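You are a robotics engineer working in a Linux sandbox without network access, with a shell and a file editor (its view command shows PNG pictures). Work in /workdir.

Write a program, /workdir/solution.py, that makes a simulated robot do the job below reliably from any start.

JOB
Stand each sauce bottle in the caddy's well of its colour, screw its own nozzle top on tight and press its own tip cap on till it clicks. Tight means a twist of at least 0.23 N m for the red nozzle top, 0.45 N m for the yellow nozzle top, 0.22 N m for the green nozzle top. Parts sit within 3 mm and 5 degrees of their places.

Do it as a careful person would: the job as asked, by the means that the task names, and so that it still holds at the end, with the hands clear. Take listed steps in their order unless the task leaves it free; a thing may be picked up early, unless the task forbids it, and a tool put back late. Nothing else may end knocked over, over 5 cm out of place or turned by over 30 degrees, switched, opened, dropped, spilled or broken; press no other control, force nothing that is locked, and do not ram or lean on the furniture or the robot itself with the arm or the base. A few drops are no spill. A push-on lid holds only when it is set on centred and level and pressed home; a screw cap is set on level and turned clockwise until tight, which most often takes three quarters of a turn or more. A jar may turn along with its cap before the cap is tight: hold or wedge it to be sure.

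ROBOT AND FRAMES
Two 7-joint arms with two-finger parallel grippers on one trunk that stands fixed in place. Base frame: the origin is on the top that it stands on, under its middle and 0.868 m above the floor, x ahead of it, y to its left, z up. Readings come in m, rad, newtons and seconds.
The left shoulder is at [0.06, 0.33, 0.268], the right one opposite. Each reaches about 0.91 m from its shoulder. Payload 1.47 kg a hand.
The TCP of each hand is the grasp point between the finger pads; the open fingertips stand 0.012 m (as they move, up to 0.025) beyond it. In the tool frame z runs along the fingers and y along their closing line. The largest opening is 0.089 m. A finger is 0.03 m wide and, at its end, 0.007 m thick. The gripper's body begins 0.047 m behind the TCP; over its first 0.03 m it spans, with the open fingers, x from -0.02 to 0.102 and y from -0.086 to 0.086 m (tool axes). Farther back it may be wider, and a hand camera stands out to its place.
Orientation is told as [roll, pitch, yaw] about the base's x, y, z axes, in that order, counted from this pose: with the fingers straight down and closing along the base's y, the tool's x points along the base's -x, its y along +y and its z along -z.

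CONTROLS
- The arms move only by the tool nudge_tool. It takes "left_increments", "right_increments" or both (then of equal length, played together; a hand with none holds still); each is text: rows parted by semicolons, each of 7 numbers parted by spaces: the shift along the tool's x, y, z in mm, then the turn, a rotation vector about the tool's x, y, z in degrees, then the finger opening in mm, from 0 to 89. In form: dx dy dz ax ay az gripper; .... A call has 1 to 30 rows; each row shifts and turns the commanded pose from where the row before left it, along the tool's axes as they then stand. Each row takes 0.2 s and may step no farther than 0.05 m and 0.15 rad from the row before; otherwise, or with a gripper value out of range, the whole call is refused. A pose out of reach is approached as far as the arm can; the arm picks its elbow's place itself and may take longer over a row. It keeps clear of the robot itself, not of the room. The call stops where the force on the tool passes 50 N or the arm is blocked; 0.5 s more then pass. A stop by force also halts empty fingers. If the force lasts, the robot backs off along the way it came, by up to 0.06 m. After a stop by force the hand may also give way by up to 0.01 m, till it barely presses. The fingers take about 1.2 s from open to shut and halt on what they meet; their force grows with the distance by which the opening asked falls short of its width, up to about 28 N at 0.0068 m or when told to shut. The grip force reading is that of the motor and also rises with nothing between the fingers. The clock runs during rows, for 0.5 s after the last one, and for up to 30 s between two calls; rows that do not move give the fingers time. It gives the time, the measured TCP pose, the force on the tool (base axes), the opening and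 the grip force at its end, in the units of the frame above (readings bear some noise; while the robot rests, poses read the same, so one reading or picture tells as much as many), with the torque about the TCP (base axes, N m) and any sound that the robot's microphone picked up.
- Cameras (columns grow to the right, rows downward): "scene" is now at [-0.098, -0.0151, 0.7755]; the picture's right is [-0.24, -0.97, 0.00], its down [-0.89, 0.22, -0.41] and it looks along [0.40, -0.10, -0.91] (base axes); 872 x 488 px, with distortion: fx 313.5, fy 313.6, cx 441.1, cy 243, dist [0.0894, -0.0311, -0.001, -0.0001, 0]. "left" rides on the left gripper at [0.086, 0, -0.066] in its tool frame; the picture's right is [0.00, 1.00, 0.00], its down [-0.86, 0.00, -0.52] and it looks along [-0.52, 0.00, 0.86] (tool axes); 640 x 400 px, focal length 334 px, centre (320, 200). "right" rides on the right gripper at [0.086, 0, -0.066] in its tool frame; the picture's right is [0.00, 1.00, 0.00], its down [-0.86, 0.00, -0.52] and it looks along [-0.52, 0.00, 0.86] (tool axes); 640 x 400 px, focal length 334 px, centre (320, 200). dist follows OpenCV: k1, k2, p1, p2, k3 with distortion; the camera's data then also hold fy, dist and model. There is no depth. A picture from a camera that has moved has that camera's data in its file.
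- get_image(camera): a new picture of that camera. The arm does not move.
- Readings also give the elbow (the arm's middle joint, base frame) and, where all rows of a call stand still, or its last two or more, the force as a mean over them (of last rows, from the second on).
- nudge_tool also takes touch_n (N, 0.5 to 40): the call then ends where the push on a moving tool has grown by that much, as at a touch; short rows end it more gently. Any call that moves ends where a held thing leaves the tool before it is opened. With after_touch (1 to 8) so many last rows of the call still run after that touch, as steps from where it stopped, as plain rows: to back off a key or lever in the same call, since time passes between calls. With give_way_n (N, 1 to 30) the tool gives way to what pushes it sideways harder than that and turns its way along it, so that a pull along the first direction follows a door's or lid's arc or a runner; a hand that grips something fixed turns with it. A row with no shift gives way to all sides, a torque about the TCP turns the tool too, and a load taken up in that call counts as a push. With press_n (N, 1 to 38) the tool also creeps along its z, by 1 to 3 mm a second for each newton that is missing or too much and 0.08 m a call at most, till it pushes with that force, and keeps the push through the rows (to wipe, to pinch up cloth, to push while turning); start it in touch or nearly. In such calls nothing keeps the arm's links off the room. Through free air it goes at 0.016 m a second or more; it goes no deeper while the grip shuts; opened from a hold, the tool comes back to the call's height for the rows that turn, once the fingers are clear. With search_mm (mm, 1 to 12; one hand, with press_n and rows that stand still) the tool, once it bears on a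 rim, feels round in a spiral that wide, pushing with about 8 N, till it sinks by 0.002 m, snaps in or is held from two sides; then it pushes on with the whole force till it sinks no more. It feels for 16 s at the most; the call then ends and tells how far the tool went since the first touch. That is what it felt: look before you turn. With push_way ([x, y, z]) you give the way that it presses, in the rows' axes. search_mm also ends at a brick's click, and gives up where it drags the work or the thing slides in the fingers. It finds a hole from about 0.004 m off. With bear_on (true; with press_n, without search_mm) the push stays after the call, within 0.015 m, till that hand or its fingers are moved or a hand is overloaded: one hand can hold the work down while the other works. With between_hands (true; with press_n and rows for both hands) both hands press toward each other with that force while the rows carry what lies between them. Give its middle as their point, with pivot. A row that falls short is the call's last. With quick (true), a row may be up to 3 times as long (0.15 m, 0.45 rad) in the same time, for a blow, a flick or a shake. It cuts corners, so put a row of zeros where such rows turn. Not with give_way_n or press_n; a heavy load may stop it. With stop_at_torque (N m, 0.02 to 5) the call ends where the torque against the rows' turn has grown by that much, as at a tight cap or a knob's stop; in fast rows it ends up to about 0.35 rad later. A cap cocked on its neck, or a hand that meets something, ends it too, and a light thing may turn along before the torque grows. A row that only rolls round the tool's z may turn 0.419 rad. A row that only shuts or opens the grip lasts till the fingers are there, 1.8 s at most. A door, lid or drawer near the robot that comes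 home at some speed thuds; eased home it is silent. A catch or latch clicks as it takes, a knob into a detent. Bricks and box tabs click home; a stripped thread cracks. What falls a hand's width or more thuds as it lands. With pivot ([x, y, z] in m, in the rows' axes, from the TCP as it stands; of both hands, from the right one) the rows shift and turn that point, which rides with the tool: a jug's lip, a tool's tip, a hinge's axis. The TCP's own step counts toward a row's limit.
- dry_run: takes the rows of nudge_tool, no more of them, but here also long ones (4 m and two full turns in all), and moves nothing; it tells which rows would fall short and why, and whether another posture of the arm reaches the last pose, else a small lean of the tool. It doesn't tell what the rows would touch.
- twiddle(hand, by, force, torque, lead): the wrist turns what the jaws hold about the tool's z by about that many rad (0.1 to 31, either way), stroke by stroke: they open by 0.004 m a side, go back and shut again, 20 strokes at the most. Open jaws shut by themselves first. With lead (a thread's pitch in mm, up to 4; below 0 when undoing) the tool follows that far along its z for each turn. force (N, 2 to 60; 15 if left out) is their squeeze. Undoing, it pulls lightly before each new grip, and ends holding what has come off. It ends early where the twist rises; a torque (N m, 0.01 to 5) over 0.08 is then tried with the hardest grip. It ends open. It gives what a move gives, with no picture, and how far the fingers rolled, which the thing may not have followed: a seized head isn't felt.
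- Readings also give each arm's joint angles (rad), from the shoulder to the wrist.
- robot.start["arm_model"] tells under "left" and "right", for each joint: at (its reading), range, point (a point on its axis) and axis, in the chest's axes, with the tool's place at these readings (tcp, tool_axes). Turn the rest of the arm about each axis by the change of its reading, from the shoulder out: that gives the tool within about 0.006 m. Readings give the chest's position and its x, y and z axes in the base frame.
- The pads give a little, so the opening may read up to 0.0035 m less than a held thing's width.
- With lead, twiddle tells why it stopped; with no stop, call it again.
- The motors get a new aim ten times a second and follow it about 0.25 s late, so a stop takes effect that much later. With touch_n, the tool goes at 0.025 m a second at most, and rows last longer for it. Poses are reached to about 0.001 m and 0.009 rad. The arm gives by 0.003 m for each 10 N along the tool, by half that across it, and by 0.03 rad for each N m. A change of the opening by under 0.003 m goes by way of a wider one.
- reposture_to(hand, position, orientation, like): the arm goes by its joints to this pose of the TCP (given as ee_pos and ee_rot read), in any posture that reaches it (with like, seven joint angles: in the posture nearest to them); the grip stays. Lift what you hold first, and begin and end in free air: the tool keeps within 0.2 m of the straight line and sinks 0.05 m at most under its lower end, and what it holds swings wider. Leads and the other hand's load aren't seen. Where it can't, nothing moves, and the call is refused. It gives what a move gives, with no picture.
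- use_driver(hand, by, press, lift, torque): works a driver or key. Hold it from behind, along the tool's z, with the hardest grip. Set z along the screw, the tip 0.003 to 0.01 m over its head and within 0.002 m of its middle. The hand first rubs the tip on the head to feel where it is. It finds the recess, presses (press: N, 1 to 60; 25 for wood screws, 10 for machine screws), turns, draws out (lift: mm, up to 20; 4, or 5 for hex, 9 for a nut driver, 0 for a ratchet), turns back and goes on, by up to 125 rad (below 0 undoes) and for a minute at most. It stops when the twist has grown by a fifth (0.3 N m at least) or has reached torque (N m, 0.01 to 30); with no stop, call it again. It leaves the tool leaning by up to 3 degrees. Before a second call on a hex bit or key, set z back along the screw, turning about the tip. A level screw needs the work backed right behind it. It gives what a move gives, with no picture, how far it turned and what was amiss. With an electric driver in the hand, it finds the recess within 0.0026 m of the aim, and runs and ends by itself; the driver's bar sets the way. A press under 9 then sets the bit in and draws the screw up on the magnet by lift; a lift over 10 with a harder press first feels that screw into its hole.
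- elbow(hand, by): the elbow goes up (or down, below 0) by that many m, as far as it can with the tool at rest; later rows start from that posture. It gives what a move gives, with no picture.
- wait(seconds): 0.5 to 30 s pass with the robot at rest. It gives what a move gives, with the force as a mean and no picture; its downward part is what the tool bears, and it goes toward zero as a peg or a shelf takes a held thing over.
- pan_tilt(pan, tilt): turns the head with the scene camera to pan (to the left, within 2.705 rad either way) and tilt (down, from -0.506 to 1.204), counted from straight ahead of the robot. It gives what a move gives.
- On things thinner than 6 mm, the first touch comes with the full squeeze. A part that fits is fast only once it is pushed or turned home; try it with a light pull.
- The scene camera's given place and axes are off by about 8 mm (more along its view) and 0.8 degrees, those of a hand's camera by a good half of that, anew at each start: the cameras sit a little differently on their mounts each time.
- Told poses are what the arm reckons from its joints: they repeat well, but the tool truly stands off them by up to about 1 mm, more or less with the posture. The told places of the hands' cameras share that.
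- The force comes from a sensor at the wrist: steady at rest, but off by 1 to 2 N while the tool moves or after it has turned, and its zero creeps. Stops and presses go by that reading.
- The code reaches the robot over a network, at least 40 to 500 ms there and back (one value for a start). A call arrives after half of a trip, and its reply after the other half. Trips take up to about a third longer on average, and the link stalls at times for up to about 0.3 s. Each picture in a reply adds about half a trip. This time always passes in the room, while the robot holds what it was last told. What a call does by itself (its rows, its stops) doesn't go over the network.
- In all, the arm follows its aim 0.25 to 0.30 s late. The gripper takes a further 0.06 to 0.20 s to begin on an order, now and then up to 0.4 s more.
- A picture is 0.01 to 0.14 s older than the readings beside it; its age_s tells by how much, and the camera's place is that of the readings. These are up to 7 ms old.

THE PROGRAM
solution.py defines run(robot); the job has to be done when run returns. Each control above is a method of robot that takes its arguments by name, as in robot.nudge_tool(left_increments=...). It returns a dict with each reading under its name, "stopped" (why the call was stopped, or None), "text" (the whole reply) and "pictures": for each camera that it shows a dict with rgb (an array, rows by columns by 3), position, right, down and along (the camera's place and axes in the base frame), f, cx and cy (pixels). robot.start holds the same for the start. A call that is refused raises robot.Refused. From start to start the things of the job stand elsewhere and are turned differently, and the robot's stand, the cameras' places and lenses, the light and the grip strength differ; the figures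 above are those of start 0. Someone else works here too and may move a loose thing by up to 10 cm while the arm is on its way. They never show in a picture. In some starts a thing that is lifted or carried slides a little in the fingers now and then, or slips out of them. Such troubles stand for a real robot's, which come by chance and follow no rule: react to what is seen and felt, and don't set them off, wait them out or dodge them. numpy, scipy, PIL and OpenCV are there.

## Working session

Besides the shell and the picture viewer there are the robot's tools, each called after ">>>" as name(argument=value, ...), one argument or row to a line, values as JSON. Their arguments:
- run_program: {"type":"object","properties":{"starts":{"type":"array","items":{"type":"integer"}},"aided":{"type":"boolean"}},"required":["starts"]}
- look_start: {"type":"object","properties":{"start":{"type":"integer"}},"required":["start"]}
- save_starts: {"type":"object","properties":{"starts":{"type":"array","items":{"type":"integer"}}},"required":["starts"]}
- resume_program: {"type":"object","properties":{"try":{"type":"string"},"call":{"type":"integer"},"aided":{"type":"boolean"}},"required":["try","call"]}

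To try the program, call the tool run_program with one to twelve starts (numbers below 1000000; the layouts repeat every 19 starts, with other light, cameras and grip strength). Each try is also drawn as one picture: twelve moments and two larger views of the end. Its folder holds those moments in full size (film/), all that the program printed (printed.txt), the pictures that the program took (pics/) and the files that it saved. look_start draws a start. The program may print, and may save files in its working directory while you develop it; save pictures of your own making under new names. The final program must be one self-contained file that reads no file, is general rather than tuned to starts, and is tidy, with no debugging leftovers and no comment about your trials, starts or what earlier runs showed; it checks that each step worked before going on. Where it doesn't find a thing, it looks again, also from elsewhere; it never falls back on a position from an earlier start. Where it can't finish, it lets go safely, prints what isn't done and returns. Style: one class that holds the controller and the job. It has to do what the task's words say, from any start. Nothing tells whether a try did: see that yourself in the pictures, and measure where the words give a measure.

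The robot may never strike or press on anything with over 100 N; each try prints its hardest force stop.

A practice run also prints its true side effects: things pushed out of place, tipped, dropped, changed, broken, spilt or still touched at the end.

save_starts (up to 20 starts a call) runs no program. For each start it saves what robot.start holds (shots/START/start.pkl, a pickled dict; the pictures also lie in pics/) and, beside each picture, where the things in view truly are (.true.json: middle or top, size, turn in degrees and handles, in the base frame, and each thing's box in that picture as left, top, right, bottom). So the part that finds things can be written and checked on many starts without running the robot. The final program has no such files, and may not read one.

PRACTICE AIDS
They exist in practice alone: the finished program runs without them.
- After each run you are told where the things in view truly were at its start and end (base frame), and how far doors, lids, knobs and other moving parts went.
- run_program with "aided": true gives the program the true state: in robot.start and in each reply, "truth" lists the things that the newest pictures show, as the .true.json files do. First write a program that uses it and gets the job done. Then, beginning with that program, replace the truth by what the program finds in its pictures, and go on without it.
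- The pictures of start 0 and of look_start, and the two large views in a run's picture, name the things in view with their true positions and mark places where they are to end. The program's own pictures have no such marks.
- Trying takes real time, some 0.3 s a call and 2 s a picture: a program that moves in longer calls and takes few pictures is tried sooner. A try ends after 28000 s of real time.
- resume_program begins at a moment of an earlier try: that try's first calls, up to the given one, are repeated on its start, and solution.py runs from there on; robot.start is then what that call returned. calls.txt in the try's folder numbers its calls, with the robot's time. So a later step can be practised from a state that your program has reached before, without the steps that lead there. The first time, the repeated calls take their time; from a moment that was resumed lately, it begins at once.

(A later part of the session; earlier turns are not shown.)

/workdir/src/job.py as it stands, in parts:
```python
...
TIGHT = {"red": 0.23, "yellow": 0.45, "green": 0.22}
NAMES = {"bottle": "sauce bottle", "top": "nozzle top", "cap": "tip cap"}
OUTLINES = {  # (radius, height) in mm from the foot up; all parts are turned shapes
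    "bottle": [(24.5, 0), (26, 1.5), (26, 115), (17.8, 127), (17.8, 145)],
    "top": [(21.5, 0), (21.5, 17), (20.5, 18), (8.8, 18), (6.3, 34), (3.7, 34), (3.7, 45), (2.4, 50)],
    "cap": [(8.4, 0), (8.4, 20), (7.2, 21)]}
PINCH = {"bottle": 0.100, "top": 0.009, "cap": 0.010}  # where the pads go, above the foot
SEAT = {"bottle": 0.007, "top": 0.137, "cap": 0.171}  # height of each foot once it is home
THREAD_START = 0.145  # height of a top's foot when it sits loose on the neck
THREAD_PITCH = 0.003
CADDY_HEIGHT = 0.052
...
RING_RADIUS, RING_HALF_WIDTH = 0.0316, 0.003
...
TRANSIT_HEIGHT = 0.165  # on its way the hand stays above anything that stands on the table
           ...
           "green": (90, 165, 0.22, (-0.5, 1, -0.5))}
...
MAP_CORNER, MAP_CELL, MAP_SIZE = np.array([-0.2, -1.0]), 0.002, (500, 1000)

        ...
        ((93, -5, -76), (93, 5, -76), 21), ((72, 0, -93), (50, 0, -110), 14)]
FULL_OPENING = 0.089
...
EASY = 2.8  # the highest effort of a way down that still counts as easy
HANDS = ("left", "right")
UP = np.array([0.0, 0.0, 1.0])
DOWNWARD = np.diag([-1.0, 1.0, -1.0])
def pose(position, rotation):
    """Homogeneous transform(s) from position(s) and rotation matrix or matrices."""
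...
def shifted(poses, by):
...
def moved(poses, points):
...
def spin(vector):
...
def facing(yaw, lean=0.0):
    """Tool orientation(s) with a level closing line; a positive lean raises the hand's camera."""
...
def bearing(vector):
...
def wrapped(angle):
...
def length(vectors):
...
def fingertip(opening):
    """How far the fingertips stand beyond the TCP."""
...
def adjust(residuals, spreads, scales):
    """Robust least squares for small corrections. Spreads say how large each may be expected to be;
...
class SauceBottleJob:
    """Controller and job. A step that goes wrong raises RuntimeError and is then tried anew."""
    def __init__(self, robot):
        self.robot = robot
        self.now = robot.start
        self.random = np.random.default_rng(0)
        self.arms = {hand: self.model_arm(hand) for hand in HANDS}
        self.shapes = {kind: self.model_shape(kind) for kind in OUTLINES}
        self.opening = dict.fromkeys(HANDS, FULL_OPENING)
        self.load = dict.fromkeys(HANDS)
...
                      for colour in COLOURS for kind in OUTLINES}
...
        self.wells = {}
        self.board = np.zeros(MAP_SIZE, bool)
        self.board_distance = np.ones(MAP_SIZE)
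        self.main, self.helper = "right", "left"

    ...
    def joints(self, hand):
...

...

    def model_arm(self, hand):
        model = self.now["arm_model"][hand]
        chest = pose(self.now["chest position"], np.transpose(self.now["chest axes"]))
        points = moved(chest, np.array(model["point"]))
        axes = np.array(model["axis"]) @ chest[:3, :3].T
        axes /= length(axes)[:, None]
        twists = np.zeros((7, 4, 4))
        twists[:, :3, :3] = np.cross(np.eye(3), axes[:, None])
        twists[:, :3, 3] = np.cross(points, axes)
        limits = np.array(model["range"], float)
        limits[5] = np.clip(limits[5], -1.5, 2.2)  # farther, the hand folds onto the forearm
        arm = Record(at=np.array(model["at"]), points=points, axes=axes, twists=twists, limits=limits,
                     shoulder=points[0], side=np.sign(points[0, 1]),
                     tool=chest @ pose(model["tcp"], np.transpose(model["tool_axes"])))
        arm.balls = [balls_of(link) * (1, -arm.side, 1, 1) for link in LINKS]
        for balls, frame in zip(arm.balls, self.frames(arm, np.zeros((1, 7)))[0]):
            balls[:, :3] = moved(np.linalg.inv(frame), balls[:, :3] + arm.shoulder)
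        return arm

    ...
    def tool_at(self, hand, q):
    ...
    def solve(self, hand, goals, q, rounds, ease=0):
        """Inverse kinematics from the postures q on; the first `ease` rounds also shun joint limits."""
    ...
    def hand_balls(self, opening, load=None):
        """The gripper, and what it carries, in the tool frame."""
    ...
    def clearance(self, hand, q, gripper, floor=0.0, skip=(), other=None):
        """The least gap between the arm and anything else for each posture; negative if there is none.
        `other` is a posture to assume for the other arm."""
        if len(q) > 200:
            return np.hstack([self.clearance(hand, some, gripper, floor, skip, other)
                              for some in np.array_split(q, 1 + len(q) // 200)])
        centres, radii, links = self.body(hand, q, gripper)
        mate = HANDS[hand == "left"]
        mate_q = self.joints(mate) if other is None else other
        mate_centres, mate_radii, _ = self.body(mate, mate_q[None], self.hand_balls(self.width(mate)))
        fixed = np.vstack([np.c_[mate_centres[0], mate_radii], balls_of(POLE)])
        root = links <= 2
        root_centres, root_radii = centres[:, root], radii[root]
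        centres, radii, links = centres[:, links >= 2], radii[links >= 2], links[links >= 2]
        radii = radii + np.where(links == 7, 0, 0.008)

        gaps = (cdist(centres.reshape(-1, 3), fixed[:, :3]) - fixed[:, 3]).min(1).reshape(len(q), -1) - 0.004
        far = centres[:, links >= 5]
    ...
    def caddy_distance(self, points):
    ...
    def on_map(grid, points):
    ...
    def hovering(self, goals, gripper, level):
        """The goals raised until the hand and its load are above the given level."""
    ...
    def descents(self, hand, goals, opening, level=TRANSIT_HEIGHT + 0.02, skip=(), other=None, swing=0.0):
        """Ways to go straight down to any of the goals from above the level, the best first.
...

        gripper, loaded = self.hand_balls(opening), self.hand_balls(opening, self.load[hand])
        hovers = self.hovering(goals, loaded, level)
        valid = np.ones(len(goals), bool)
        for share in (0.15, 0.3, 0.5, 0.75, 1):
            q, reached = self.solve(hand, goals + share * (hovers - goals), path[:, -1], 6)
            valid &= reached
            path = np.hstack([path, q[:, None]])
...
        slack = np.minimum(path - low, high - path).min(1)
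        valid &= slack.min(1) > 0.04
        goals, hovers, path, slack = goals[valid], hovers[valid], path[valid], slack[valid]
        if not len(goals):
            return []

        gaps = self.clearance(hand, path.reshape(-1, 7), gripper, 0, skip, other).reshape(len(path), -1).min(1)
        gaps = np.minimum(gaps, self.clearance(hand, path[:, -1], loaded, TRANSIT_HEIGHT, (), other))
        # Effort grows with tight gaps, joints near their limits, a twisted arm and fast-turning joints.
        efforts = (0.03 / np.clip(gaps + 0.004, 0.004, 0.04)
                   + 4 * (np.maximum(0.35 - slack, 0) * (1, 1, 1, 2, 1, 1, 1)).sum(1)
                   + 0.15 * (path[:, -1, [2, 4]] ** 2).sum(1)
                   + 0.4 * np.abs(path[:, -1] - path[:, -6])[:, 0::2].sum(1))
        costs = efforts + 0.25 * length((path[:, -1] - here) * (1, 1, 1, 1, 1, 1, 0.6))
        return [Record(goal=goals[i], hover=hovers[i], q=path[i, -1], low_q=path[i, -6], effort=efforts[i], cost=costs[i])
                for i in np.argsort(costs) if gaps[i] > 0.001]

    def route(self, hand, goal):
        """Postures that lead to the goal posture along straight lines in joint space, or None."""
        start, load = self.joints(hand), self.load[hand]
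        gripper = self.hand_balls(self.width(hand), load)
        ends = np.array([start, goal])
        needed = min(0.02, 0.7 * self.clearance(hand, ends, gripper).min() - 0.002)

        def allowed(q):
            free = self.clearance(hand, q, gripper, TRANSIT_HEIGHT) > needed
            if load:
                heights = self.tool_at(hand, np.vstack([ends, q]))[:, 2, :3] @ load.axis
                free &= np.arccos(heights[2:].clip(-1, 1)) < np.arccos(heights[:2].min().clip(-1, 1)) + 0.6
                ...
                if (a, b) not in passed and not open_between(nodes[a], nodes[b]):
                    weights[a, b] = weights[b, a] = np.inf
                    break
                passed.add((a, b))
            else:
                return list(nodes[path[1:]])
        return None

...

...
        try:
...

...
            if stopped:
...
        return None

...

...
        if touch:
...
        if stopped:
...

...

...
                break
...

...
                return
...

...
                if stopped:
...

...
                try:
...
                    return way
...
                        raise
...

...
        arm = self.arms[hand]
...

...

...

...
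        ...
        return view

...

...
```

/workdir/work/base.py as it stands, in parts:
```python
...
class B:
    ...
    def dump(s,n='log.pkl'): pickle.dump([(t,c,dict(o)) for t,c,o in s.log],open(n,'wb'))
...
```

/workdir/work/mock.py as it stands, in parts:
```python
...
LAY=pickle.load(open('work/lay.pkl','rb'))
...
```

```bash
cd /workdir; python3 - <<'EOF'
s=open('src/job.py').read()
s=s.replace('''        self.parts = {(kind, colour): Record(kind=kind, colour=colour, foot=None, axis=UP, error=1.0, loose=True)
                      for colour in COLOURS for kind in OUTLINES}
''','''        # A part's stage goes from "loose" over "held" and "set" to "home".
        self.parts = {(kind, colour): Record(kind=kind, colour=colour, stage="loose", foot=None, axis=UP,
                                             error=1.0, score=0.0, sure=False)
                      for colour in COLOURS for kind in OUTLINES}
        self.clicked = False
''')
s=s.replace('''        self.mounts = {}  # corrections of the hand cameras' told places
''','''        self.mounts = {}  # measured corrections of the cameras' told places
''')
s=s.replace('''    def model_arm(self, hand):''','''    def width(self, hand):
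        return self.now[hand + "_width"]

    def model_arm(self, hand):''')
s=s.replace("self.hand_balls(self.opening[mate])","self.hand_balls(self.width(mate))").replace("self.hand_balls(self.opening[hand], load)","self.hand_balls(self.width(hand), load)")
s=s.replace('''        swings = [path[:, :1] + np.eye(7)[6] * turn * -arm.side for turn in np.linspace(swing, 0, 5, False) if swing]
        path = np.hstack(swings + [path])
''','''        clockwise = np.eye(7)[6] * np.sign(arm.axes[6] @ arm.tool[:3, 2])
        path = np.hstack([path[:, :1] + clockwise * turn for turn in np.arange(swing, 0, -0.2)] + [path])
''')
s=s.replace('''FULL_OPENING = 0.089
''','''FULL_OPENING = 0.089
YAWS = np.linspace(-np.pi, np.pi, 24, endpoint=False)
LEANS = (0, -0.6, -0.4, -0.2, 0.2, 0.4, 0.6, 0.8, 1.0)
EASY = 3.3  # the highest cost of a way down that still counts as easy
''')
s=s.replace('''MAP_CORNER, MAP_CELL, MAP_SIZE''','''EDGE_LOSS = 0.5  # pixels by which blur shrinks a coloured outline
SHAPE_CELL, SHAPE_MARGIN = 0.0005, 0.03
MAP_CORNER, MAP_CELL, MAP_SIZE''')
s+='''
    # ---------------------------------------------------------------- moves

    def command(self, control, **arguments):
        """Calls a control, keeps its readings, and returns why it stopped early, if it did."""
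        try:
            self.now = getattr(self.robot, control)(**arguments)
        except self.robot.Refused as refusal:
            raise RuntimeError(f"{control} was refused: {refusal}") from None
        sounds = self.now["text"].partition("heard:")[2]
        self.clicked |= "snap" in sounds or "click" in sounds
        for hand, load in self.load.items():
            if load and self.width(hand) < 1.2 * self.shapes[load.part.kind].radius:
                self.load[hand], load.part.stage = None, "loose"
                raise RuntimeError(f"the {self.name(load.part)} slipped out")
        return self.now["stopped"]

    def nudge(self, hand, steps, **options):
        """Plays steps of a shift (m) and a turn (rad), both in the tool frame."""
        rows = [" ".join(f"{value:.3f}" for value in (*1000 * step[:3], *np.degrees(step[3:]), 1000 * self.opening[hand]))
                for step in np.array(steps, float)]
        for first in range(0, len(rows), 30):
            stopped = self.command("nudge_tool", **{hand + "_increments": "; ".join(rows[first:first + 30])}, **options)
            if stopped:
                return stopped
        return None

    def grip(self, hand, opening):
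        if opening != self.opening[hand]:
            self.opening[hand] = opening
            self.nudge(hand, [np.zeros(6)])

    def glide(self, hand, goal, step=0.03, touch=None):
        """Goes straight to a pose. With `touch` (N) it ends at a touch, and tells whether it did."""
        here = self.tool(hand)
        shift = (goal[:3, 3] - here[:3, 3]) @ here[:3, :3]
        turn = Rotation.from_matrix(here[:3, :3].T @ goal[:3, :3]).as_rotvec()
        count = int(max(length(shift) / step, length(turn) / 0.13)) + 1
        steps = [np.r_[shift @ spin(turn * i / count), turn] / count for i in range(count)]
        if touch:
            return bool(self.nudge(hand, steps, touch_n=touch))
        stopped = self.nudge(hand, steps + [np.zeros(6)])
        if stopped:
            raise RuntimeError(stopped)
        return False

    def shift(self, hand, by, **options):
        return self.glide(hand, shifted(self.tool(hand), by), **options)

    def settle(self, hand, goal):
        """Goes to a pose and corrects until the foot of the load, or else the TCP, is exactly in place."""
        point = self.load[hand].foot if self.load[hand] else np.zeros(3)
        self.glide(hand, goal)
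        for correction in range(4):
            error = (moved(goal, point[None]) - moved(self.tool(hand), point[None]))[0]
            if length(error) < 0.0003 or correction == 3:
                break
            self.shift(hand, error)
        if length(error) > 0.002:
            raise RuntimeError("the arm fell short of its aim")

    def rise(self, hand, level=TRANSIT_HEIGHT + 0.02):
        """Lifts the hand straight up until it and its load are above the level."""
        gripper = self.hand_balls(self.width(hand), self.load[hand])
        for _ in range(3):
            goal = self.hovering(self.tool(hand), gripper, level)
            if goal[2, 3] - self.tool(hand)[2, 3] < 0.008:
                return
            self.glide(hand, goal)

    def travel(self, hand, goal):
        """Takes the arm to a posture, above everything on the table."""
        self.rise(hand)
        route = self.route(hand, goal)
        if route is None:
            raise RuntimeError(f"no free way for the {hand} arm")
        for stop in route:
            start = self.joints(hand)
            count = int((np.abs(stop - start) / (1.2, 0.8, 1.2, 1, 1.2, 1.2, 2.5)).max()) + 1
            for q in np.linspace(start, stop, count + 1)[1:]:
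                tool = self.tool_at(hand, q)[0]
                angles = Rotation.from_matrix(tool[:3, :3] @ DOWNWARD).as_euler("xyz")
                stopped = self.command("reposture_to", hand=hand, position=tool[:3, 3].tolist(),
                                       orientation=angles.tolist(), like=q.tolist())
                if stopped:
                    raise RuntimeError(stopped)

    def hover(self, hand, ways):
        """Goes to the upper end of the best of the ways down that can be got to, and returns that way."""
        load, failure, tried = self.load[hand], "there is no room for the hand", []
        for way in ways:
            if len(tried) < 4 and all(np.abs(way.q - q).max() > 0.5 for q in tried):
                tried.append(way.q)
                try:
                    if np.abs(way.q - self.joints(hand)).max() > 0.02:
                        self.travel(hand, way.q)
                    return way
                except RuntimeError as trouble:
                    if self.load[hand] is not load:
                        raise
                    failure = str(trouble)
        raise RuntimeError(failure)

    def park(self, hand):
        """Takes an empty hand up and out to its own side."""
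        arm = self.arms[hand]
        azimuth = 1.1 * arm.side
        goal = pose(arm.shoulder + (0.4 * np.cos(azimuth), 0.4 * np.sin(azimuth), 0.08), facing(azimuth + np.pi))
        if length(goal[:3, 3] - self.tool(hand)[:3, 3]) > 0.05:
            seed = np.array([[azimuth * arm.axes[0, 2], -0.2, 0, 2.1, 0, 1.2, 0]])
            self.travel(hand, self.solve(hand, goal[None], seed, 30)[0][0])

    # ---------------------------------------------------------------- pictures

    def snap(self, camera):
        self.command("wait", seconds=0.5)
        return self.digest(camera, self.robot.get_image(camera=camera)["pictures"][camera])

    def digest(self, camera, picture):
        """Turns a picture into a view: its camera, its colour masks and their edges."""
        lens = np.array([[picture["f"], 0, picture["cx"] - 0.5],
                         [0, picture.get("fy", picture["f"]), picture["cy"] - 0.5], [0, 0, 1]])
        image = picture["rgb"].astype(np.float32) / 255
        if "dist" in picture:
            image = cv2.undistort(image, lens, np.array(picture["dist"], float))
        image = cv2.GaussianBlur(image, (0, 0), 0.7)
        for tolerance in (0.3, 0.12):  # white balance on what is nearly grey
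            pixels = image[::4, ::4].reshape(-1, 3)
            value = pixels.max(1)
            grey = pixels[(np.ptp(pixels, axis=1) < tolerance * value) & (value > 0.25) & (value < 0.95)]
            if len(grey) > 200:
                image = image / np.median(grey / grey.mean(1, keepdims=True), 0)
        hue, saturation, value = cv2.split(cv2.cvtColor(image, cv2.COLOR_RGB2HSV))
        hue = np.where(hue > 270, hue - 360, hue)
        axes = Rotation.from_matrix(np.c_[picture["right"], picture["down"], picture["along"]]).as_matrix()
        view = Record(camera=camera, lens=lens, told=pose(picture["position"], axes), size=hue.shape,
                      masks={}, edges={}, edge_distance={},
                      wood=((hue > 22) & (hue < 39) & (saturation > 0.25) & (saturation < 0.6)).astype(np.uint8))
        for colour, (low, high, least, weights) in COLOURS.items():
            mask = ((hue > low) & (hue < high) & (saturation > least) & (saturation * value > 0.05)).astype(np.uint8)
            edges = self.edges(mask, image @ np.float32(weights))
            blank = np.ones(view.size, np.uint8)
            blank[tuple(np.rint(edges[:, ::-1]).astype(int).T)] = 0
            view.masks[colour], view.edges[colour] = mask, edges
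            view.edge_distance[colour] = cv2.distanceTransform(blank, cv2.DIST_L2, 3)
        return view

    @staticmethod
    def edges(mask, strength):
        """The mask's outline to a fraction of a pixel: where the colour's strength is halfway down."""
        contours = [c[:, 0] for c in cv2.findContours(mask, cv2.RETR_LIST, cv2.CHAIN_APPROX_NONE)[0] if len(c) > 10]
        points = np.vstack(contours + [np.zeros((0, 2), int)])
        points = points[((points > 3) & (points < np.subtract(mask.shape[::-1], 4))).all(1)]
        slopes = np.dstack(np.gradient(cv2.GaussianBlur(mask.astype(np.float32), (0, 0), 1.5))[::-1])
        outward = -slopes[points[:, 1], points[:, 0]]
        outward /= length(outward)[:, None] + 1e-9
        samples = points[:, None] + np.arange(-2.75, 3.5, 0.5)[:, None] * outward[:, None]
        profiles = map_coordinates(strength, [samples[..., 1], samples[..., 0]], order=1)
        inside, outside = profiles[:, :3].max(1), profiles[:, -3:].min(1)
        shares = (profiles - outside[:, None]) / np.maximum(inside - outside, 1e-3)[:, None]
        offsets = shares.clip(0, 1).sum(1) / 2 - 3
        return (points + offsets[:, None] * outward)[(inside - outside > 0.04) & (np.abs(offsets) < 2.5)]

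    def eye(self, view):
        return view.told @ self.mounts.get(view.camera, np.eye(4))

    def project(self, view, points):
        """Pixels of points, and whether each lies in the picture."""
        eye = self.eye(view)
        local = (points - eye[:3, 3]) @ eye[:3, :3] @ view.lens.T
        pixels = local[..., :2] / np.maximum(local[..., 2:], 0.01)
        inside = ((pixels > 4) & (pixels < np.subtract(view.size[::-1], 5))).all(-1)
        return pixels, inside & (local[..., 2] > 0.01)

    def rays(self, view, pixels, eye=None):
        eye = self.eye(view) if eye is None else eye
        rays = np.c_[pixels, np.ones(len(pixels))] @ np.linalg.inv(view.lens).T @ eye[:3, :3].T
        return eye[:3, 3], rays / length(rays)[:, None]

    def on_level(self, view, pixels, height, eye=None):
        """Where pixels lie on a level plane."""
        origin, rays = self.rays(view, pixels, eye)
        return origin + rays * ((height - origin[2]) / np.minimum(rays[:, 2:], -1e-3))

    def overhead(self, view, mask, height):
        """A mask as a map of a level plane, as far as the view of it is steep."""
        cells = np.dstack(np.indices(MAP_SIZE)) * MAP_CELL + MAP_CORNER
        pixels, inside = self.project(view, np.dstack([cells, np.full(MAP_SIZE, height)]))
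        steep = length(cells - view.told[:2, 3]) < 1.3 * (view.told[2, 3] - height)
        return cv2.remap(mask.astype(np.float32), pixels.astype(np.float32), None, cv2.INTER_LINEAR) * (inside & steep)

    def uncertainty(self, view, point):
        """How far off a place that is taken from this view may be."""
        distance = length(point - view.told[:3, 3])
        if view.camera in self.mounts:
            return 0.006 * distance ** 2 / max(view.told[2, 3] - point[2], 0.05)
        return 0.008 + 0.016 * distance if view.camera == "scene" else 0.005 + 0.012 * distance

    # ---------------------------------------------------------------- finding the parts

    @staticmethod
    def model_shape(kind):
        """A part's sizes, and a table of signed distances from it by radius and height."""
        outline = np.array(OUTLINES[kind]) / 1000
        radius, height = outline.max(0)
        polygon = np.float32(np.vstack([outline, outline[::-1] * (-1, 1)]) * 1000)
        table = [[-cv2.pointPolygonTest(polygon, (1000 * r, 1000 * h), True) / 1000
                  for h in np.arange(-SHAPE_MARGIN, height + SHAPE_MARGIN, SHAPE_CELL)]
                 for r in np.arange(0, radius + SHAPE_MARGIN, SHAPE_CELL)]
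        return Record(outline=outline, radius=radius, height=height, table=np.array(table))

    def circles(self, part):
        """Points round the part at each corner of its outline."""
        across = np.linalg.svd(part.axis[None])[2][1:]
        outline = self.shapes[part.kind].outline
        ring = np.c_[np.cos(YAWS), np.sin(YAWS)] @ across
        return part.foot + outline[:, 1, None, None] * part.axis + outline[:, 0, None, None] * ring

    def silhouette(self, view, parts):
        mask = np.zeros(view.size, np.uint8)
        for part in parts:
            pixels = self.project(view, self.circles(part))[0].clip(-3000, 3000)
            for pair in zip(pixels, pixels[1:]):
                cv2.fillConvexPoly(mask, cv2.convexHull(np.int32(16 * np.vstack(pair))), 1, shift=4)
        return mask

    def in_view(self, view, part):
        return self.project(view, self.circles(part))[1].mean()

    def agreement(self, view, parts):
        """From 0 to 1, how well the picture bears out these parts of one colour, as far as it takes them in."""
        mask, colour = self.silhouette(view, parts), parts[0].colour
        outline = (mask - cv2.erode(mask, np.ones((3, 3))))[5:-5, 5:-5] > 0
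        if outline.sum() < 12:
            return 0.0
        along_edges = (view.edge_distance[colour][5:-5, 5:-5][outline] < 2.2).mean()
        filled = (cv2.dilate(view.masks[colour], np.ones((3, 3)))[mask > 0]).mean()
        return min(along_edges, filled / 0.9)

    def misses(self, part, origin, rays):
        """The angle by which each ray passes the part; negative where it cuts through it."""
        shape = self.shapes[part.kind]
        depths = rays @ (part.foot + part.axis * shape.height / 2 - origin)
        span = shape.height / 2 + shape.radius
        for _ in range(3):
            tried = depths[:, None] + np.linspace(-span, span, 21)
            offsets = origin - part.foot + tried[..., None] * rays[:, None]
            along = offsets @ part.axis
            across = np.sqrt(np.maximum((offsets ** 2).sum(2) - along ** 2, 0))
            gaps = map_coordinates(shape.table, np.array([across, along + SHAPE_MARGIN]) / SHAPE_CELL,
                                   order=1, mode="nearest")
            depths = tried[np.arange(len(rays)), gaps.argmin(1)]
            span /= 10
        return gaps.min(1) / np.maximum(depths, 0.02)

    def fit(self, parts, views, motions):
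        """Copies of parts of one colour, moved so that their joint outline lies on the edges in the views.
        Each motion is a shift and a turn about the foot, of the size to expect, for all parts or for each."""
        motions = np.broadcast_to(np.reshape(motions, (len(motions), -1, 6)), (len(motions), len(parts), 6))

        def displaced(x):
            return [Record(kind=part.kind, colour=part.colour, foot=part.foot + step[:3], axis=spin(step[3:]) @ part.axis)
                    for part, step in zip(parts, np.tensordot(x, motions, 1))]

        def offsets(some, view, pixels):
            origin, rays = self.rays(view, pixels)
            return view.lens[0, 0] * np.min([self.misses(part, origin, rays) for part in some], 0) + EDGE_LOSS

        chosen, widest = [], 3.0
        for view in views:
            gate = 3 + view.lens[0, 0] * length(motions[..., :3]).max() / length(parts[-1].foot - view.told[:3, 3])
            mask, pixels = self.silhouette(view, parts), view.edges[parts[0].colour]
            apart = cv2.distanceTransform(mask, cv2.DIST_L2, 3) + cv2.distanceTransform(1 - mask, cv2.DIST_L2, 3)
            pixels = pixels[apart[tuple(np.rint(pixels[:, ::-1]).astype(int).T)] < 1.5 * gate]
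            if len(pixels) >= 10:
                chosen.append((view, pixels[::1 + len(pixels) // 250]))
                widest = max(widest, gate)
        if not chosen:
            return displaced(np.zeros(len(motions)))
        return displaced(adjust(lambda x: np.hstack([offsets(displaced(x), *pair) for pair in chosen]),
                                np.ones(len(motions)), np.r_[np.geomspace(widest, 1, 7), 1, 1]))

    def guesses(self, view, part, blob):
        """Places on the table at which the part might have made this blob of pixels."""
        shape = self.shapes[part.kind]
        centre, height = blob.mean(0, keepdims=True), 0.4 * shape.height
        guess = Record(kind=part.kind, colour=part.colour, axis=UP, foot=self.on_level(view, centre, height)[0] * (1, 1, 0))
        if min(length(guess.foot - arm.shoulder) for arm in self.arms.values()) > 0.9:
            return []
        for _ in range(2):
            drawn = np.argwhere(self.silhouette(view, [guess]))[:, ::-1]
            if not 0.45 < len(blob) / (len(drawn) + 1) < 1.6:
                return []
            guess.foot = guess.foot + np.subtract(*self.on_level(view, np.vstack([centre, drawn.mean(0)]), height))
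        return [guess] if self.caddy_distance(guess.foot) > 0 else []

    def sight(self, view, part):
        """Looks for a loose part in a view and takes its place from there where that is the better one.
        Tells whether it was seen."""
        def refined(guess):
            guess = self.fit([guess], [view], 0.005 * np.eye(6)[:2])[0]
            guess.score = self.agreement(view, [guess]) * min(1, self.in_view(view, guess) / 0.7)
            return guess

        found = None
        if part.foot is not None and self.in_view(view, part) > 0.3:
            found = refined(part)
        if not found or found.score < 0.75:
            count, labels, sizes, _ = cv2.connectedComponentsWithStats(view.masks[part.colour])
            for label in np.flatnonzero(sizes[:, cv2.CC_STAT_AREA] > 20)[1:]:
                blob = labels == label
                for guess in map(refined, self.guesses(view, part, np.argwhere(blob)[:, ::-1])):
                    drawn = self.silhouette(view, [guess]) > 0
                    guess.score = min(guess.score, (drawn & blob).sum() / (drawn | blob).sum() + 0.15)
                    plausible = part.foot is None or length(guess.foot - part.foot) < 0.15 or (
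                        not part.sure and guess.score > part.score)
                    if plausible and guess.score > max(0.8, found.score if found else 0):
                        found = guess
        if not found or found.score < 0.5:
            return False
        error = self.uncertainty(view, found.foot) / found.score ** 2
        same = part.foot is not None and length(found.foot - part.foot) < 2 * (error + part.error)
        if not same or error < 1.3 * part.error:
            part.foot, part.axis, part.error, part.score = found.foot, found.axis, error, found.score
        part.sure = same
        return True

    def notice(self, view):
        """Takes from a view what it shows of the wells, the board and the loose parts; returns those parts."""
        if self.main not in self.mounts:
            self.wells.update(self.rings(view))
        elif view.camera == self.main:
            wood = np.uint8(self.overhead(view, view.wood, 0.006) > 0.5)
            self.board |= cv2.morphologyEx(wood, cv2.MORPH_OPEN, np.ones((12, 12))) > 0
            if self.board.any():
                self.board_distance = distance_transform_edt(~self.board) * MAP_CELL
        return [part for part in self.parts.values() if part.stage == "loose" and self.sight(view, part)]

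    def gauge(self, hand, view):
        """Measures how the load lies between the fingers now."""
        load, tool = self.load[hand], self.tool(hand)
        x, y, z = tool[:3, :3].T
        motions = [np.r_[0.006 * x, 0, 0, 0], np.r_[0.001 * y, 0, 0, 0], np.r_[0.008 * z, 0, 0, 0], np.r_[0, 0, 0, 0.05 * y]]
        part = Record(kind=load.part.kind, colour=load.part.colour,
                      foot=moved(tool, load.foot[None])[0], axis=tool[:3, :3] @ load.axis)
        part = self.fit([part], [view], motions)[0]
        if self.agreement(view, [part]) < 0.5:
            raise RuntimeError(f"the {self.name(part)} is not where it should be in the hand")
        load.foot, load.axis = (part.foot - tool[:3, 3]) @ tool[:3, :3], part.axis @ tool[:3, :3]

    # ---------------------------------------------------------------- finding the caddy

    def rings(self, view):
        """The centres of the wells' coloured rings that a view shows."""
        radii = np.hypot(*np.mgrid[-21:22, -21:22]) * MAP_CELL
        bands = [np.abs(radii - RING_RADIUS - apart) < MAP_CELL for apart in (0, -0.007, 0.007)]
        kernel = np.float32(sum(sign * band / band.sum() for sign, band in zip((1, -1, -1), bands)))
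        found = {}
        for colour, mask in view.masks.items():
            match = cv2.filter2D(self.overhead(view, mask, CADDY_HEIGHT), -1, kernel)
            if match.max() > 0.5:
                found[colour] = MAP_CORNER + MAP_CELL * np.array(np.unravel_index(match.argmax(), MAP_SIZE))
        return found

    def ring_offsets(self, view, pixels, centre, eye=None):
        """How far pixels lie from the nearer edge of a ring, in pixels."""
        points = self.on_level(view, pixels, CADDY_HEIGHT, eye)
        apart = np.abs(length(points[:, :2] - centre) - RING_RADIUS) - RING_HALF_WIDTH
        return apart * view.lens[0, 0] / length(points - view.told[:3, 3])

    def ring_pixels(self, view, colour, centre):
        pixels = view.edges[colour]
        return pixels[np.abs(length(self.on_level(view, pixels, CADDY_HEIGHT)[:, :2] - centre) - RING_RADIUS) < 0.007]

    def calibrate(self, views):
        """Finds the wells and the main camera's true mount together, from views from several sides."""
        sightings = [(view, colour, centre) for view in views for colour, centre in self.rings(view).items()]
        centres = [[centre for _, seen, centre in sightings if seen == colour] for colour in COLOURS]
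        if min(map(len, centres)) < 2 or len(sightings) < 7:
            raise RuntimeError("the wells were not seen from enough sides")
        wells = np.array([np.mean(some, 0) for some in centres])
        edges = [(view, self.ring_pixels(view, colour, centre), list(COLOURS).index(colour))
                 for view, colour, centre in sightings]

        def offsets(x):
            return np.hstack([self.ring_offsets(view, pixels, (wells + x[6:].reshape(3, 2))[index],
                                                view.told @ pose(x[:3], spin(x[3:6]))) for view, pixels, index in edges])

        x = adjust(offsets, [0.005] * 3 + [0.01] * 3 + [0.005] * 6, np.geomspace(12, 0.7, 25))
        if np.median(np.abs(offsets(x))) > 0.7:
            raise RuntimeError("the views of the wells disagree")
        self.mounts[self.main] = pose(x[:3], spin(x[3:6]))
        self.wells = dict(zip(COLOURS, wells + x[6:].reshape(3, 2)))

    def track_caddy(self, views):
        """Follows the caddy, with all that stands in it, if it has moved."""
        def carried(points, x):
            return (points - middle) @ spin(x[2] * UP)[:2, :2].T + middle + x[:2]

        def carry(x):
            self.wells = {colour: carried(centre, x) for colour, centre in self.wells.items()}
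            for part in self.parts.values():
                if part.stage in ("set", "home"):
                    part.foot = np.r_[carried(part.foot[:2], x), part.foot[2]]

        pairs = np.array([(self.wells[colour], centre) for colour, centre in self.rings(views[-1]).items()])
        if len(pairs) >= 2:
            middle, spans = pairs[:, 0].mean(0), pairs[-1] - pairs[0]
            if np.ptp(length(spans)) < 0.005 and length(pairs[:, 1] - pairs[:, 0]).max() > 0.004:
                carry(np.r_[pairs[:, 1].mean(0) - middle, wrapped(bearing(spans[1]) - bearing(spans[0]))])
        middle = np.mean(list(self.wells.values()), 0)
        edges = [(view, self.ring_pixels(view, colour, centre), centre)
                 for view in views for colour, centre in self.wells.items()]

        def offsets(x):
            return np.hstack([self.ring_offsets(view, pixels, carried(centre, x)) for view, pixels, centre in edges])

        x = adjust(offsets, (0.002, 0.002, 0.01), np.geomspace(4, 0.7, 8))
        if (np.abs(offsets(x)) < 1).sum() < 120:
            raise RuntimeError("the caddy is not where it was")
        carry(x)

    def stack(self, colour):
        """The parts that stand in a well, from the bottom up."""
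        return [part for part in self.parts.values() if part.colour == colour and part.stage in ("set", "home")]

    def measure(self, colour, views):
        """Measures a well and what stands in it. The uppermost part may sit higher or lower than thought."""
        self.track_caddy(views)
        stack = self.stack(colour)
        if stack:
            motions = np.zeros((4, len(stack), 6))
            motions[:3, :, :3] = np.diag([0.003, 0.003, 0.001])[:, None]
            motions[3, -1, 2] = 0.004 * (len(stack) > 1)
            fitted = self.fit(stack, views, motions)
            if max(self.agreement(view, fitted) for view in views) < 0.35:
                raise RuntimeError(f"the {self.name(stack[-1])} is not seen in its place")
            for part, seen in zip(stack, fitted):
                part.foot = seen.foot - UP * (fitted[0].foot[2] - SEAT["bottle"])

    # ---------------------------------------------------------------- looking round

    def view_from(self, hand, position, yaw, spread=0.3):
        """A view from about this place, with the hand pointing down."""
        goals = pose(np.array(position), facing(yaw + spread * np.linspace(-1, 1, 5)))
        self.park(HANDS[hand == "left"])
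        self.hover(hand, self.descents(hand, goals, self.width(hand)))
        return self.snap(hand)

    def search(self, done, near=None):
        """Looks over the table from one place after another until `done` says so."""
        if not done():
            self.notice(self.snap("scene"))
        for turn in (np.pi, np.pi / 2, -np.pi / 2):
            for hand in (self.main, self.helper):
                arm = self.arms[hand]
                stations = [(arm.shoulder + (reach * np.cos(angle), reach * np.sin(angle), 0.03), angle + turn)
                            for angle, reach in arm.side * np.array([(0, 0.33), (0.8, 0.38), (-0.8, 0.38), (1.5, 0.42),
                                                                     (-1.3, 0.45)]) * (1, arm.side)]
                if near is not None:
                    stations.sort(key=lambda station: length(station[0] - near))
                for position, yaw in stations:
                    if done():
                        return True
                    try:
                        self.notice(self.view_from(hand, position, yaw))
                    except RuntimeError:
                        continue
        return done()

    def survey(self):
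        """Finds the caddy, calibrates the main hand's camera on its rings, and finds the parts."""
        for camera, picture in self.robot.start["pictures"].items():
            self.notice(self.digest(camera, picture))
        if not self.search(lambda: len(self.wells) == len(COLOURS)):
            raise RuntimeError("the caddy was not found")
        middle = np.mean(list(self.wells.values()), 0)
        self.main, self.helper = sorted(HANDS, key=lambda hand: length(self.arms[hand].shoulder[:2] - middle))
        outward = bearing(middle - self.arms[self.main].shoulder[:2])
        views = []
        for turn, height in ((-2.1, 0.3), (-0.7, 0.23), (0.7, 0.23), (2.1, 0.3)):
            yaw = outward + np.pi + turn
            views.append(self.view_from(self.main, np.r_[middle + 0.04 * facing(yaw)[:2, 0], height], yaw, 0.2))
            self.notice(views[-1])
        self.calibrate(views)
        for view in views:
            self.notice(view)
        self.search(lambda: all(part.foot is not None and part.error < 0.008 for part in self.parts.values()))

    # ---------------------------------------------------------------- picking and placing

    @staticmethod
    def name(part):
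        return f"{part.colour} {NAMES[part.kind]}"

    def room_for(self, part):
        """The opening with which the fingers go round a part."""
        return 2 * self.shapes[part.kind].radius + 0.02

    def grasps(self, part, leans):
        """Tool poses that pinch a part across its axis, with the fingertips clear of the table."""
        yaws, leans = (grid.ravel() for grid in np.meshgrid(YAWS, leans))
        rotations = facing(yaws, leans)
        tip = fingertip(2 * self.shapes[part.kind].radius)
        positions = part.foot + PINCH[part.kind] * part.axis - rotations[:, :, 2] * (tip - 0.014)
        lowest = positions[:, 2] + rotations[:, 2, 2] * tip - 0.015 * np.abs(rotations[:, 2, 0])
        return pose(positions + np.maximum(0.003 - lowest, 0)[:, None] * UP, rotations)

    def ways_to(self, hand, part, leans):
        ways = self.descents(hand, self.grasps(part, leans), self.room_for(part), skip=[part])
        return sorted(ways, key=lambda way: way.cost + 1.5 * abs(way.goal[2, 0]))

    def placings(self, hand, foot, yaws=YAWS):
        """Tool poses that stand the load upright with its foot at a place."""
        load = self.load[hand]
        rotations = facing(yaws, np.arctan2(load.axis[0], -load.axis[2]))
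        return pose(foot - rotations @ load.foot, rotations)

    def pick(self, hand, part, way):
        """Takes a loose part, if it is still where the way down leads. Tells whether it did."""
        planned = part.foot
        opening = self.room_for(part)
        gripper = self.hand_balls(opening)
        self.grip(hand, opening)
        above = self.hovering(way.goal, gripper, self.circles(part)[..., 2].max() + 0.012)
        for stop in (None, above) if way.hover[2, 3] - above[2, 3] > 0.04 else (above,):
            if stop is not None:
                self.glide(hand, shifted(stop, part.foot - planned))
            view = self.snap(hand)
            if not any(part is seen for seen in self.notice(view)) and self.in_view(view, part) > 0.6:
                part.foot = None
            if part.foot is None or length(part.foot - planned) > 0.012:
                return False
            goal = shifted(way.goal, part.foot - planned)
            line = np.linspace(self.tool(hand), goal, 6)
            postures = self.solve(hand, line, np.linspace(self.joints(hand), way.low_q, 6), 8)[0]
            if self.clearance(hand, postures, gripper, skip=[part]).min() < -0.002:
                return False
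        self.settle(hand, shifted(above, part.foot - planned))
        if self.glide(hand, shifted(goal, 0.001 * UP), step=0.005, touch=4) and self.tool(hand)[2, 3] > goal[2, 3] + 0.004:
            raise RuntimeError(f"the hand met something on its way down to the {self.name(part)}")
        self.settle(hand, goal)
        self.grip(hand, 0)
        if not -0.005 < self.width(hand) - 2 * self.shapes[part.kind].radius < 0.003:
            self.grip(hand, opening)
            raise RuntimeError(f"the fingers did not close on the {self.name(part)}")
        tool = self.tool(hand)
        self.load[hand] = Record(part=part, foot=(part.foot - tool[:3, 3]) @ tool[:3, :3] * (1, 0, 1),
                                 axis=part.axis @ tool[:3, :3] * (1, 0, 1))
        part.stage, part.foot = "held", None
        self.rise(hand)
        return True

    def take(self, part, hands, leans, limit=np.inf):
        """Picks a loose part up with the first of the hands that has a way to it; returns that hand or None."""
        last = self.tool(self.main)[:3, 3]
        for _ in range(6):
            if not self.search(lambda: part.foot is not None, last):
                raise RuntimeError(f"the {self.name(part)} was not found")
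            last = part.foot
            for hand in hands:
                self.park(HANDS[hand == "left"])
                self.rise(hand)
                ways = [way for way in self.ways_to(hand, part, leans) if way.effort < limit]
                if ways:
                    break
            else:
                return None
            if self.pick(hand, part, self.hover(hand, ways)):
                return hand
        raise RuntimeError(f"the {self.name(part)} could not be picked up")

    def release(self, hand, stage):
        """Lets go of the load where it is and lifts the hand off it."""
        load, self.load[hand] = self.load[hand], None
        part = load.part
        part.stage, part.foot, part.axis = stage, moved(self.tool(hand), load.foot[None])[0], UP
        part.foot[2] *= stage != "loose"
        part.error = 0.003 if stage == "loose" else 0.001
        self.grip(hand, self.room_for(part))
        self.rise(hand, 0.21)

    def open_spots(self):
        """Open places on the table that are easy for the main hand, the best first."""
        shoulder, wells = self.arms[self.main].shoulder, np.array(list(self.wells.values()))
        spots = np.dstack(np.meshgrid(np.arange(shoulder[0], wells[:, 0].max() + 0.03, 0.015),
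                                      shoulder[1] + np.arange(-0.4, 0.5, 0.015), 0)).reshape(-1, 3)
        room = [self.caddy_distance(spots) - 0.04, self.on_map(self.board_distance, spots) + 0.03,
                length(spots) - 0.1, length(spots[:, :2] - shoulder[:2]) - 0.18,
                length(spots[:, :2] - self.arms[self.helper].shoulder[:2]) - 0.18]
        for part in self.parts.values():
            if part.foot is not None:
                margin = {"bottle": 0.07, "top": 0.02, "cap": 0.01}[part.kind]
                room.append(cdist(spots[:, :2], self.circles(part).mean(1)[:, :2]).min(1) - margin)
        merit = np.minimum(np.min(room, 0), 0.08) - 0.03 * length(spots - self.tool(self.main)[:3, 3])
        if any(load and load.part.kind == "bottle" for load in self.load.values()):
            merit -= 0.05 * (self.arms[self.helper].side * (spots[:, 1] - wells[:, 1].mean()) > 0)
        best = []
        for spot in spots[np.argsort(-merit)]:
            if len(best) < 8 and all(length(spot - other) > 0.06 for other in best):
                best.append(spot)
        return best

    def set_down(self, hand):
        """Stands the load on an open spot of the table."""
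        part = self.load[hand].part
        self.rise(hand)
        for spot in self.open_spots():
            ways = self.descents(hand, self.placings(hand, spot), self.room_for(part))
            if not ways:
                continue
            self.hover(hand, ways)
            view = self.snap(hand)
            self.gauge(hand, view)
            self.notice(view)
            if any(other.foot is not None and length(other.foot - spot) < 0.06 for other in self.parts.values()):
                continue
            goal = self.placings(hand, spot, bearing(-self.tool(hand)[:2, 1]) + np.pi / 2)
            self.glide(hand, shifted(goal, 0.02 * UP))
            if self.glide(hand, shifted(goal, -0.012 * UP), step=0.003, touch=3):
                self.release(hand, "loose")
                return
        raise RuntimeError(f"there is no place to set the {self.name(part)} down")

    def relay(self, part):
        """Stands a loose part where the main hand can take it from above."""
        hand = self.take(part, (self.main, self.helper), LEANS)
        if hand is None:
            raise RuntimeError(f"neither hand can get at the {self.name(part)}")
        self.set_down(hand)

    def awkward(self, order):
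        """The first top or cap that will not be easy to take from above when its turn comes."""
        feet = [(part, part.foot) for part in self.parts.values()]
        try:
            for part in (self.parts[kind, colour] for colour in order for kind in OUTLINES):
                if part.kind != "bottle" and part.stage == "loose" and part.foot is not None:
                    if not any(way.effort < EASY - 0.3 for way in self.ways_to(self.main, part, [0])):
                        return part
                part.foot = np.r_[self.wells[part.colour], SEAT[part.kind]]
            return None
        finally:
            for part, foot in feet:
                part.foot = foot

    # ---------------------------------------------------------------- the steps of the job

    def fetch(self, part):
        """Gets a part into the main hand; tops and caps have to be held from straight above."""
        if part.stage == "held":
            return
        leans, limit = (LEANS, np.inf) if part.kind == "bottle" else ([0], EASY)
        if not self.take(part, [self.main], leans, limit):
            self.relay(part)
            if not self.take(part, [self.main], leans):
                raise RuntimeError(f"the {self.name(part)} is hard to get at")

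    def two_views(self, hand):
        """Views from here and from a quarter turn of the wrist; the hand ends as it was."""
        q = self.joints(hand)
        gripper = self.hand_balls(self.width(hand), self.load[hand])
        upright, views = self.tool(hand)[2, 2] < -0.98, []
        for turn in sorted((-1.4, 1.4), key=lambda turn: abs(q[6] + turn)) if upright else ():
            sweep = np.linspace(q, q + turn * np.eye(7)[6], 8)
            if not views and abs(sweep[-1, 6]) < 2.9 and self.clearance(hand, sweep, gripper, TRANSIT_HEIGHT).min() > 0.005:
                self.travel(hand, sweep[-1])
                views.append(self.snap(hand))
                self.travel(hand, q)
        return views + [self.snap(hand)]

    def line_up(self, part, height, swing=0.0):
        """Brings the held part over its place, measures both, and returns the tool pose
        that puts its foot there at the given height."""
        hand, colour = self.main, part.colour

        def seat():
            stack = self.stack(colour)
            return np.r_[stack[-1].foot[:2] if stack else self.wells[colour], height]

        for _ in range(4):
            self.rise(hand)
            level = 0.2 if part.kind == "bottle" else 0.22
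            way = self.hover(hand, self.descents(hand, self.placings(hand, seat()), self.room_for(part), level,
                                                 self.stack(colour), swing=swing))
            views = self.two_views(hand)
            self.gauge(hand, views[-1])
            self.measure(colour, views)
            goal = self.placings(hand, seat(), bearing(-way.goal[:2, 1]) + np.pi / 2)
            if length(goal[:2, 3] - way.goal[:2, 3]) < 0.01 and goal[:3, 2] @ way.goal[:3, 2] > 0.99:
                return goal
        raise RuntimeError(f"the {self.name(part)} could not be lined up")

    def insert(self, goal, depth):
        """Lowers the load through the last `depth` to a touch; returns how far above the goal it is then."""
        hand = self.main
        self.settle(hand, shifted(goal, (depth + 0.012) * UP))
        self.shift(hand, -(depth + 0.016) * UP, step=0.002, touch=3)
        return self.tool(hand)[2, 3] - goal[2, 3]

    def stand_bottle(self, bottle):
        self.fetch(bottle)
        goal = self.line_up(bottle, SEAT["bottle"])
        if self.insert(goal, CADDY_HEIGHT - SEAT["bottle"]) > 0.015:
            raise RuntimeError(f"the {self.name(bottle)} did not go into its well")
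        self.release(self.main, "home")
        bottle.foot[2] = SEAT["bottle"]

    def set_top(self, top):
        """Sets a top on its bottle's neck and starts the thread."""
        hand = self.main
        self.fetch(top)
        goal = self.line_up(top, THREAD_START, swing=1.2)
        self.insert(goal, 0.007)
        self.nudge(hand, [(0, 0, 0, 0, 0, 0.12)] * 10, press_n=7, stop_at_torque=0.15)
        gap = self.tool(hand)[2, 3] - goal[2, 3]
        self.shift(hand, 0.003 * UP)
        if gap > 0.003:
            raise RuntimeError(f"the {self.name(top)} did not go onto the neck")
        self.release(hand, "set")

    def hold_bottle(self, colour):
        """Holds a bottle from the side with the helping hand, so that the main hand has room above it.
        Returns the main hand's ways down to the top, and how far it can turn there."""
        main, helper = self.main, self.helper
        bottle, top = self.stack(colour)
        self.rise(main, 0.38)
        axis = bottle.foot * (1, 1, 0)
        rotations = facing(*(grid.ravel() for grid in np.meshgrid(np.linspace(-np.pi, np.pi, 36, False), (1.48, 1.42))))
        holds = self.descents(helper, pose(axis + 0.104 * UP - 0.008 * rotations[:, :, 2], rotations), 0.074, 0.2,
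                              [bottle, top])
        for swing in (1.5, 1.0):
            tried = []
            for hold in holds:
                if len(tried) < 8 and all(np.abs(hold.low_q - q).max() > 0.25 for q in tried):
                    tried.append(hold.low_q)
                    ways = self.descents(main, pose(axis + (top.foot[2] + 0.025) * UP, facing(YAWS)), 0.056, 0.23,
                                         [bottle, top], hold.low_q, swing + 0.2)
                    if ways:
                        self.grip(helper, 0.074)
                        self.hover(helper, [hold])
                        self.settle(helper, shifted(hold.goal, 0.012 * UP))
                        self.glide(helper, hold.goal, step=0.004, touch=4)
                        self.settle(helper, hold.goal)
                        self.grip(helper, 0)
                        if abs(self.width(helper) - 2 * self.shapes["bottle"].radius + 0.001) > 0.004:
                            raise RuntimeError(f"the {self.name(bottle)} was not gripped")
                        return ways, swing
        raise RuntimeError(f"there is no room to hold the {self.name(bottle)}")

    def twist(self, hand):
        return self.now[hand + "_ft_torque"][2]

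    def tighten(self, top):
        """Screws a top down stroke by stroke, and then tight in small steps, while its bottle is held."""
        hand, colour = self.main, top.colour
        wanted = 1.3 * TIGHT[colour] + 0.05
        ways, swing = self.hold_bottle(colour)
        way = self.hover(hand, ways)
        self.grip(hand, 0.056)
        self.measure(colour, [self.snap(hand)])
        off_centre = np.r_[self.wells[colour] - self.stack(colour)[0].foot[:2], 0]
        if length(off_centre) > 0.0007:
            self.settle(self.helper, shifted(self.tool(self.helper), off_centre))
            self.measure(colour, [self.snap(hand)])
        start = pose(top.foot + 0.025 * UP, way.goal[:3, :3])
        self.settle(hand, shifted(start, 0.035 * UP))
        self.glide(hand, start, step=0.005, touch=4)
        snug = False
        for _ in range(int(22 / swing)):
            self.settle(hand, start)
            unloaded = self.twist(hand)
            self.grip(hand, 0)
            if abs(self.width(hand) - 2 * self.shapes["top"].radius + 0.001) > 0.004:
                raise RuntimeError(f"the {self.name(top)} was not gripped")

            def turned():
                return wrapped(bearing(start[:2, 0]) - bearing(self.tool(hand)[:2, 0]))

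            if not snug:
                step = (0, 0, 0.1 * THREAD_PITCH / (2 * np.pi), 0, 0, 0.1)
                snug = bool(self.nudge(hand, [step] * round(swing / 0.1), stop_at_torque=0.1))
            for _ in range(40 * snug):
                if self.twist(hand) - unloaded >= wanted or turned() > swing + 0.15:
                    break
                self.nudge(hand, [(0, 0, 0, 0, 0, 0.035)])
            reached, angle = self.twist(hand) - unloaded, turned()
            self.grip(hand, 0.056)
            if reached >= wanted:
                print(f"The {self.name(top)} took a twist of {reached:.2f} N m.")
                return
            start[2, 3] = max(start[2, 3] - angle * THREAD_PITCH / (2 * np.pi), SEAT["top"] + 0.025)
            self.nudge(hand, [(0, 0, 0, 0, 0, -angle / 5)] * 5)
        raise RuntimeError(f"the {self.name(top)} does not get tight")

    def screw_top(self, top):
        if top.stage != "set":
            self.set_top(top)
        try:
            self.tighten(top)
        finally:
            self.grip(self.main, 0.056)
            self.rise(self.main, 0.38)
            self.grip(self.helper, 0.074)
            self.rise(self.helper, 0.2)
            self.park(self.helper)
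        top.stage, top.foot[2] = "home", SEAT["top"]

    def press_cap(self, cap):
        hand = self.main
        self.fetch(cap)
        goal = self.line_up(cap, SEAT["cap"])
        self.clicked = False
        unloaded = self.now[hand + "_force"][2]
        if self.insert(goal, 0.016) > 0.007:
            raise RuntimeError(f"the {self.name(cap)} did not go onto the spout")
        touched, pushed = self.tool(hand)[:3, 3], 0
        while not self.clicked and pushed < 0.016 and self.now[hand + "_force"][2] - unloaded < 21:
            self.shift(hand, (touched - self.tool(hand)[:3, 3]) * (0.6, 0.6, 0) - 0.0015 * UP)
            pushed += 0.0015
        self.shift(hand, 0.8 * pushed * UP)
        if not self.clicked:
            raise RuntimeError(f"the {self.name(cap)} did not click")
        self.release(hand, "home")
        cap.foot[2] = SEAT["cap"]

    def clear_hands(self):
        """Puts down what is carried, opens the hands and takes them out of the way."""
        for hand in (self.main, self.helper):
            if self.load[hand]:
                self.set_down(hand)
            elif self.opening[hand] == 0:
                self.grip(hand, min(self.width(hand) + 0.02, FULL_OPENING))
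            self.park(hand)

    def persist(self, step, *arguments, tries=5):
        """Tries a step until it works; tells whether it did."""
        for _ in range(tries):
            try:
                step(*arguments)
                return True
            except RuntimeError as trouble:
                print(f"Trouble: {trouble}.")
        return False

    def run(self):
        if self.persist(self.survey, tries=3):
            helper = self.arms[self.helper].shoulder[:2]
            order = sorted(COLOURS, key=lambda colour: -length(self.wells[colour] - helper))
            for _ in range(6):
                part = self.awkward(order)
                if part is None or not self.persist(self.relay, part, tries=2):
                    break
            for colour in order:
                for kind, step in (("bottle", self.stand_bottle), ("top", self.screw_top), ("cap", self.press_cap)):
                    if not self.persist(step, self.parts[kind, colour]):
                        self.persist(self.clear_hands)
                        break
        self.persist(self.clear_hands)
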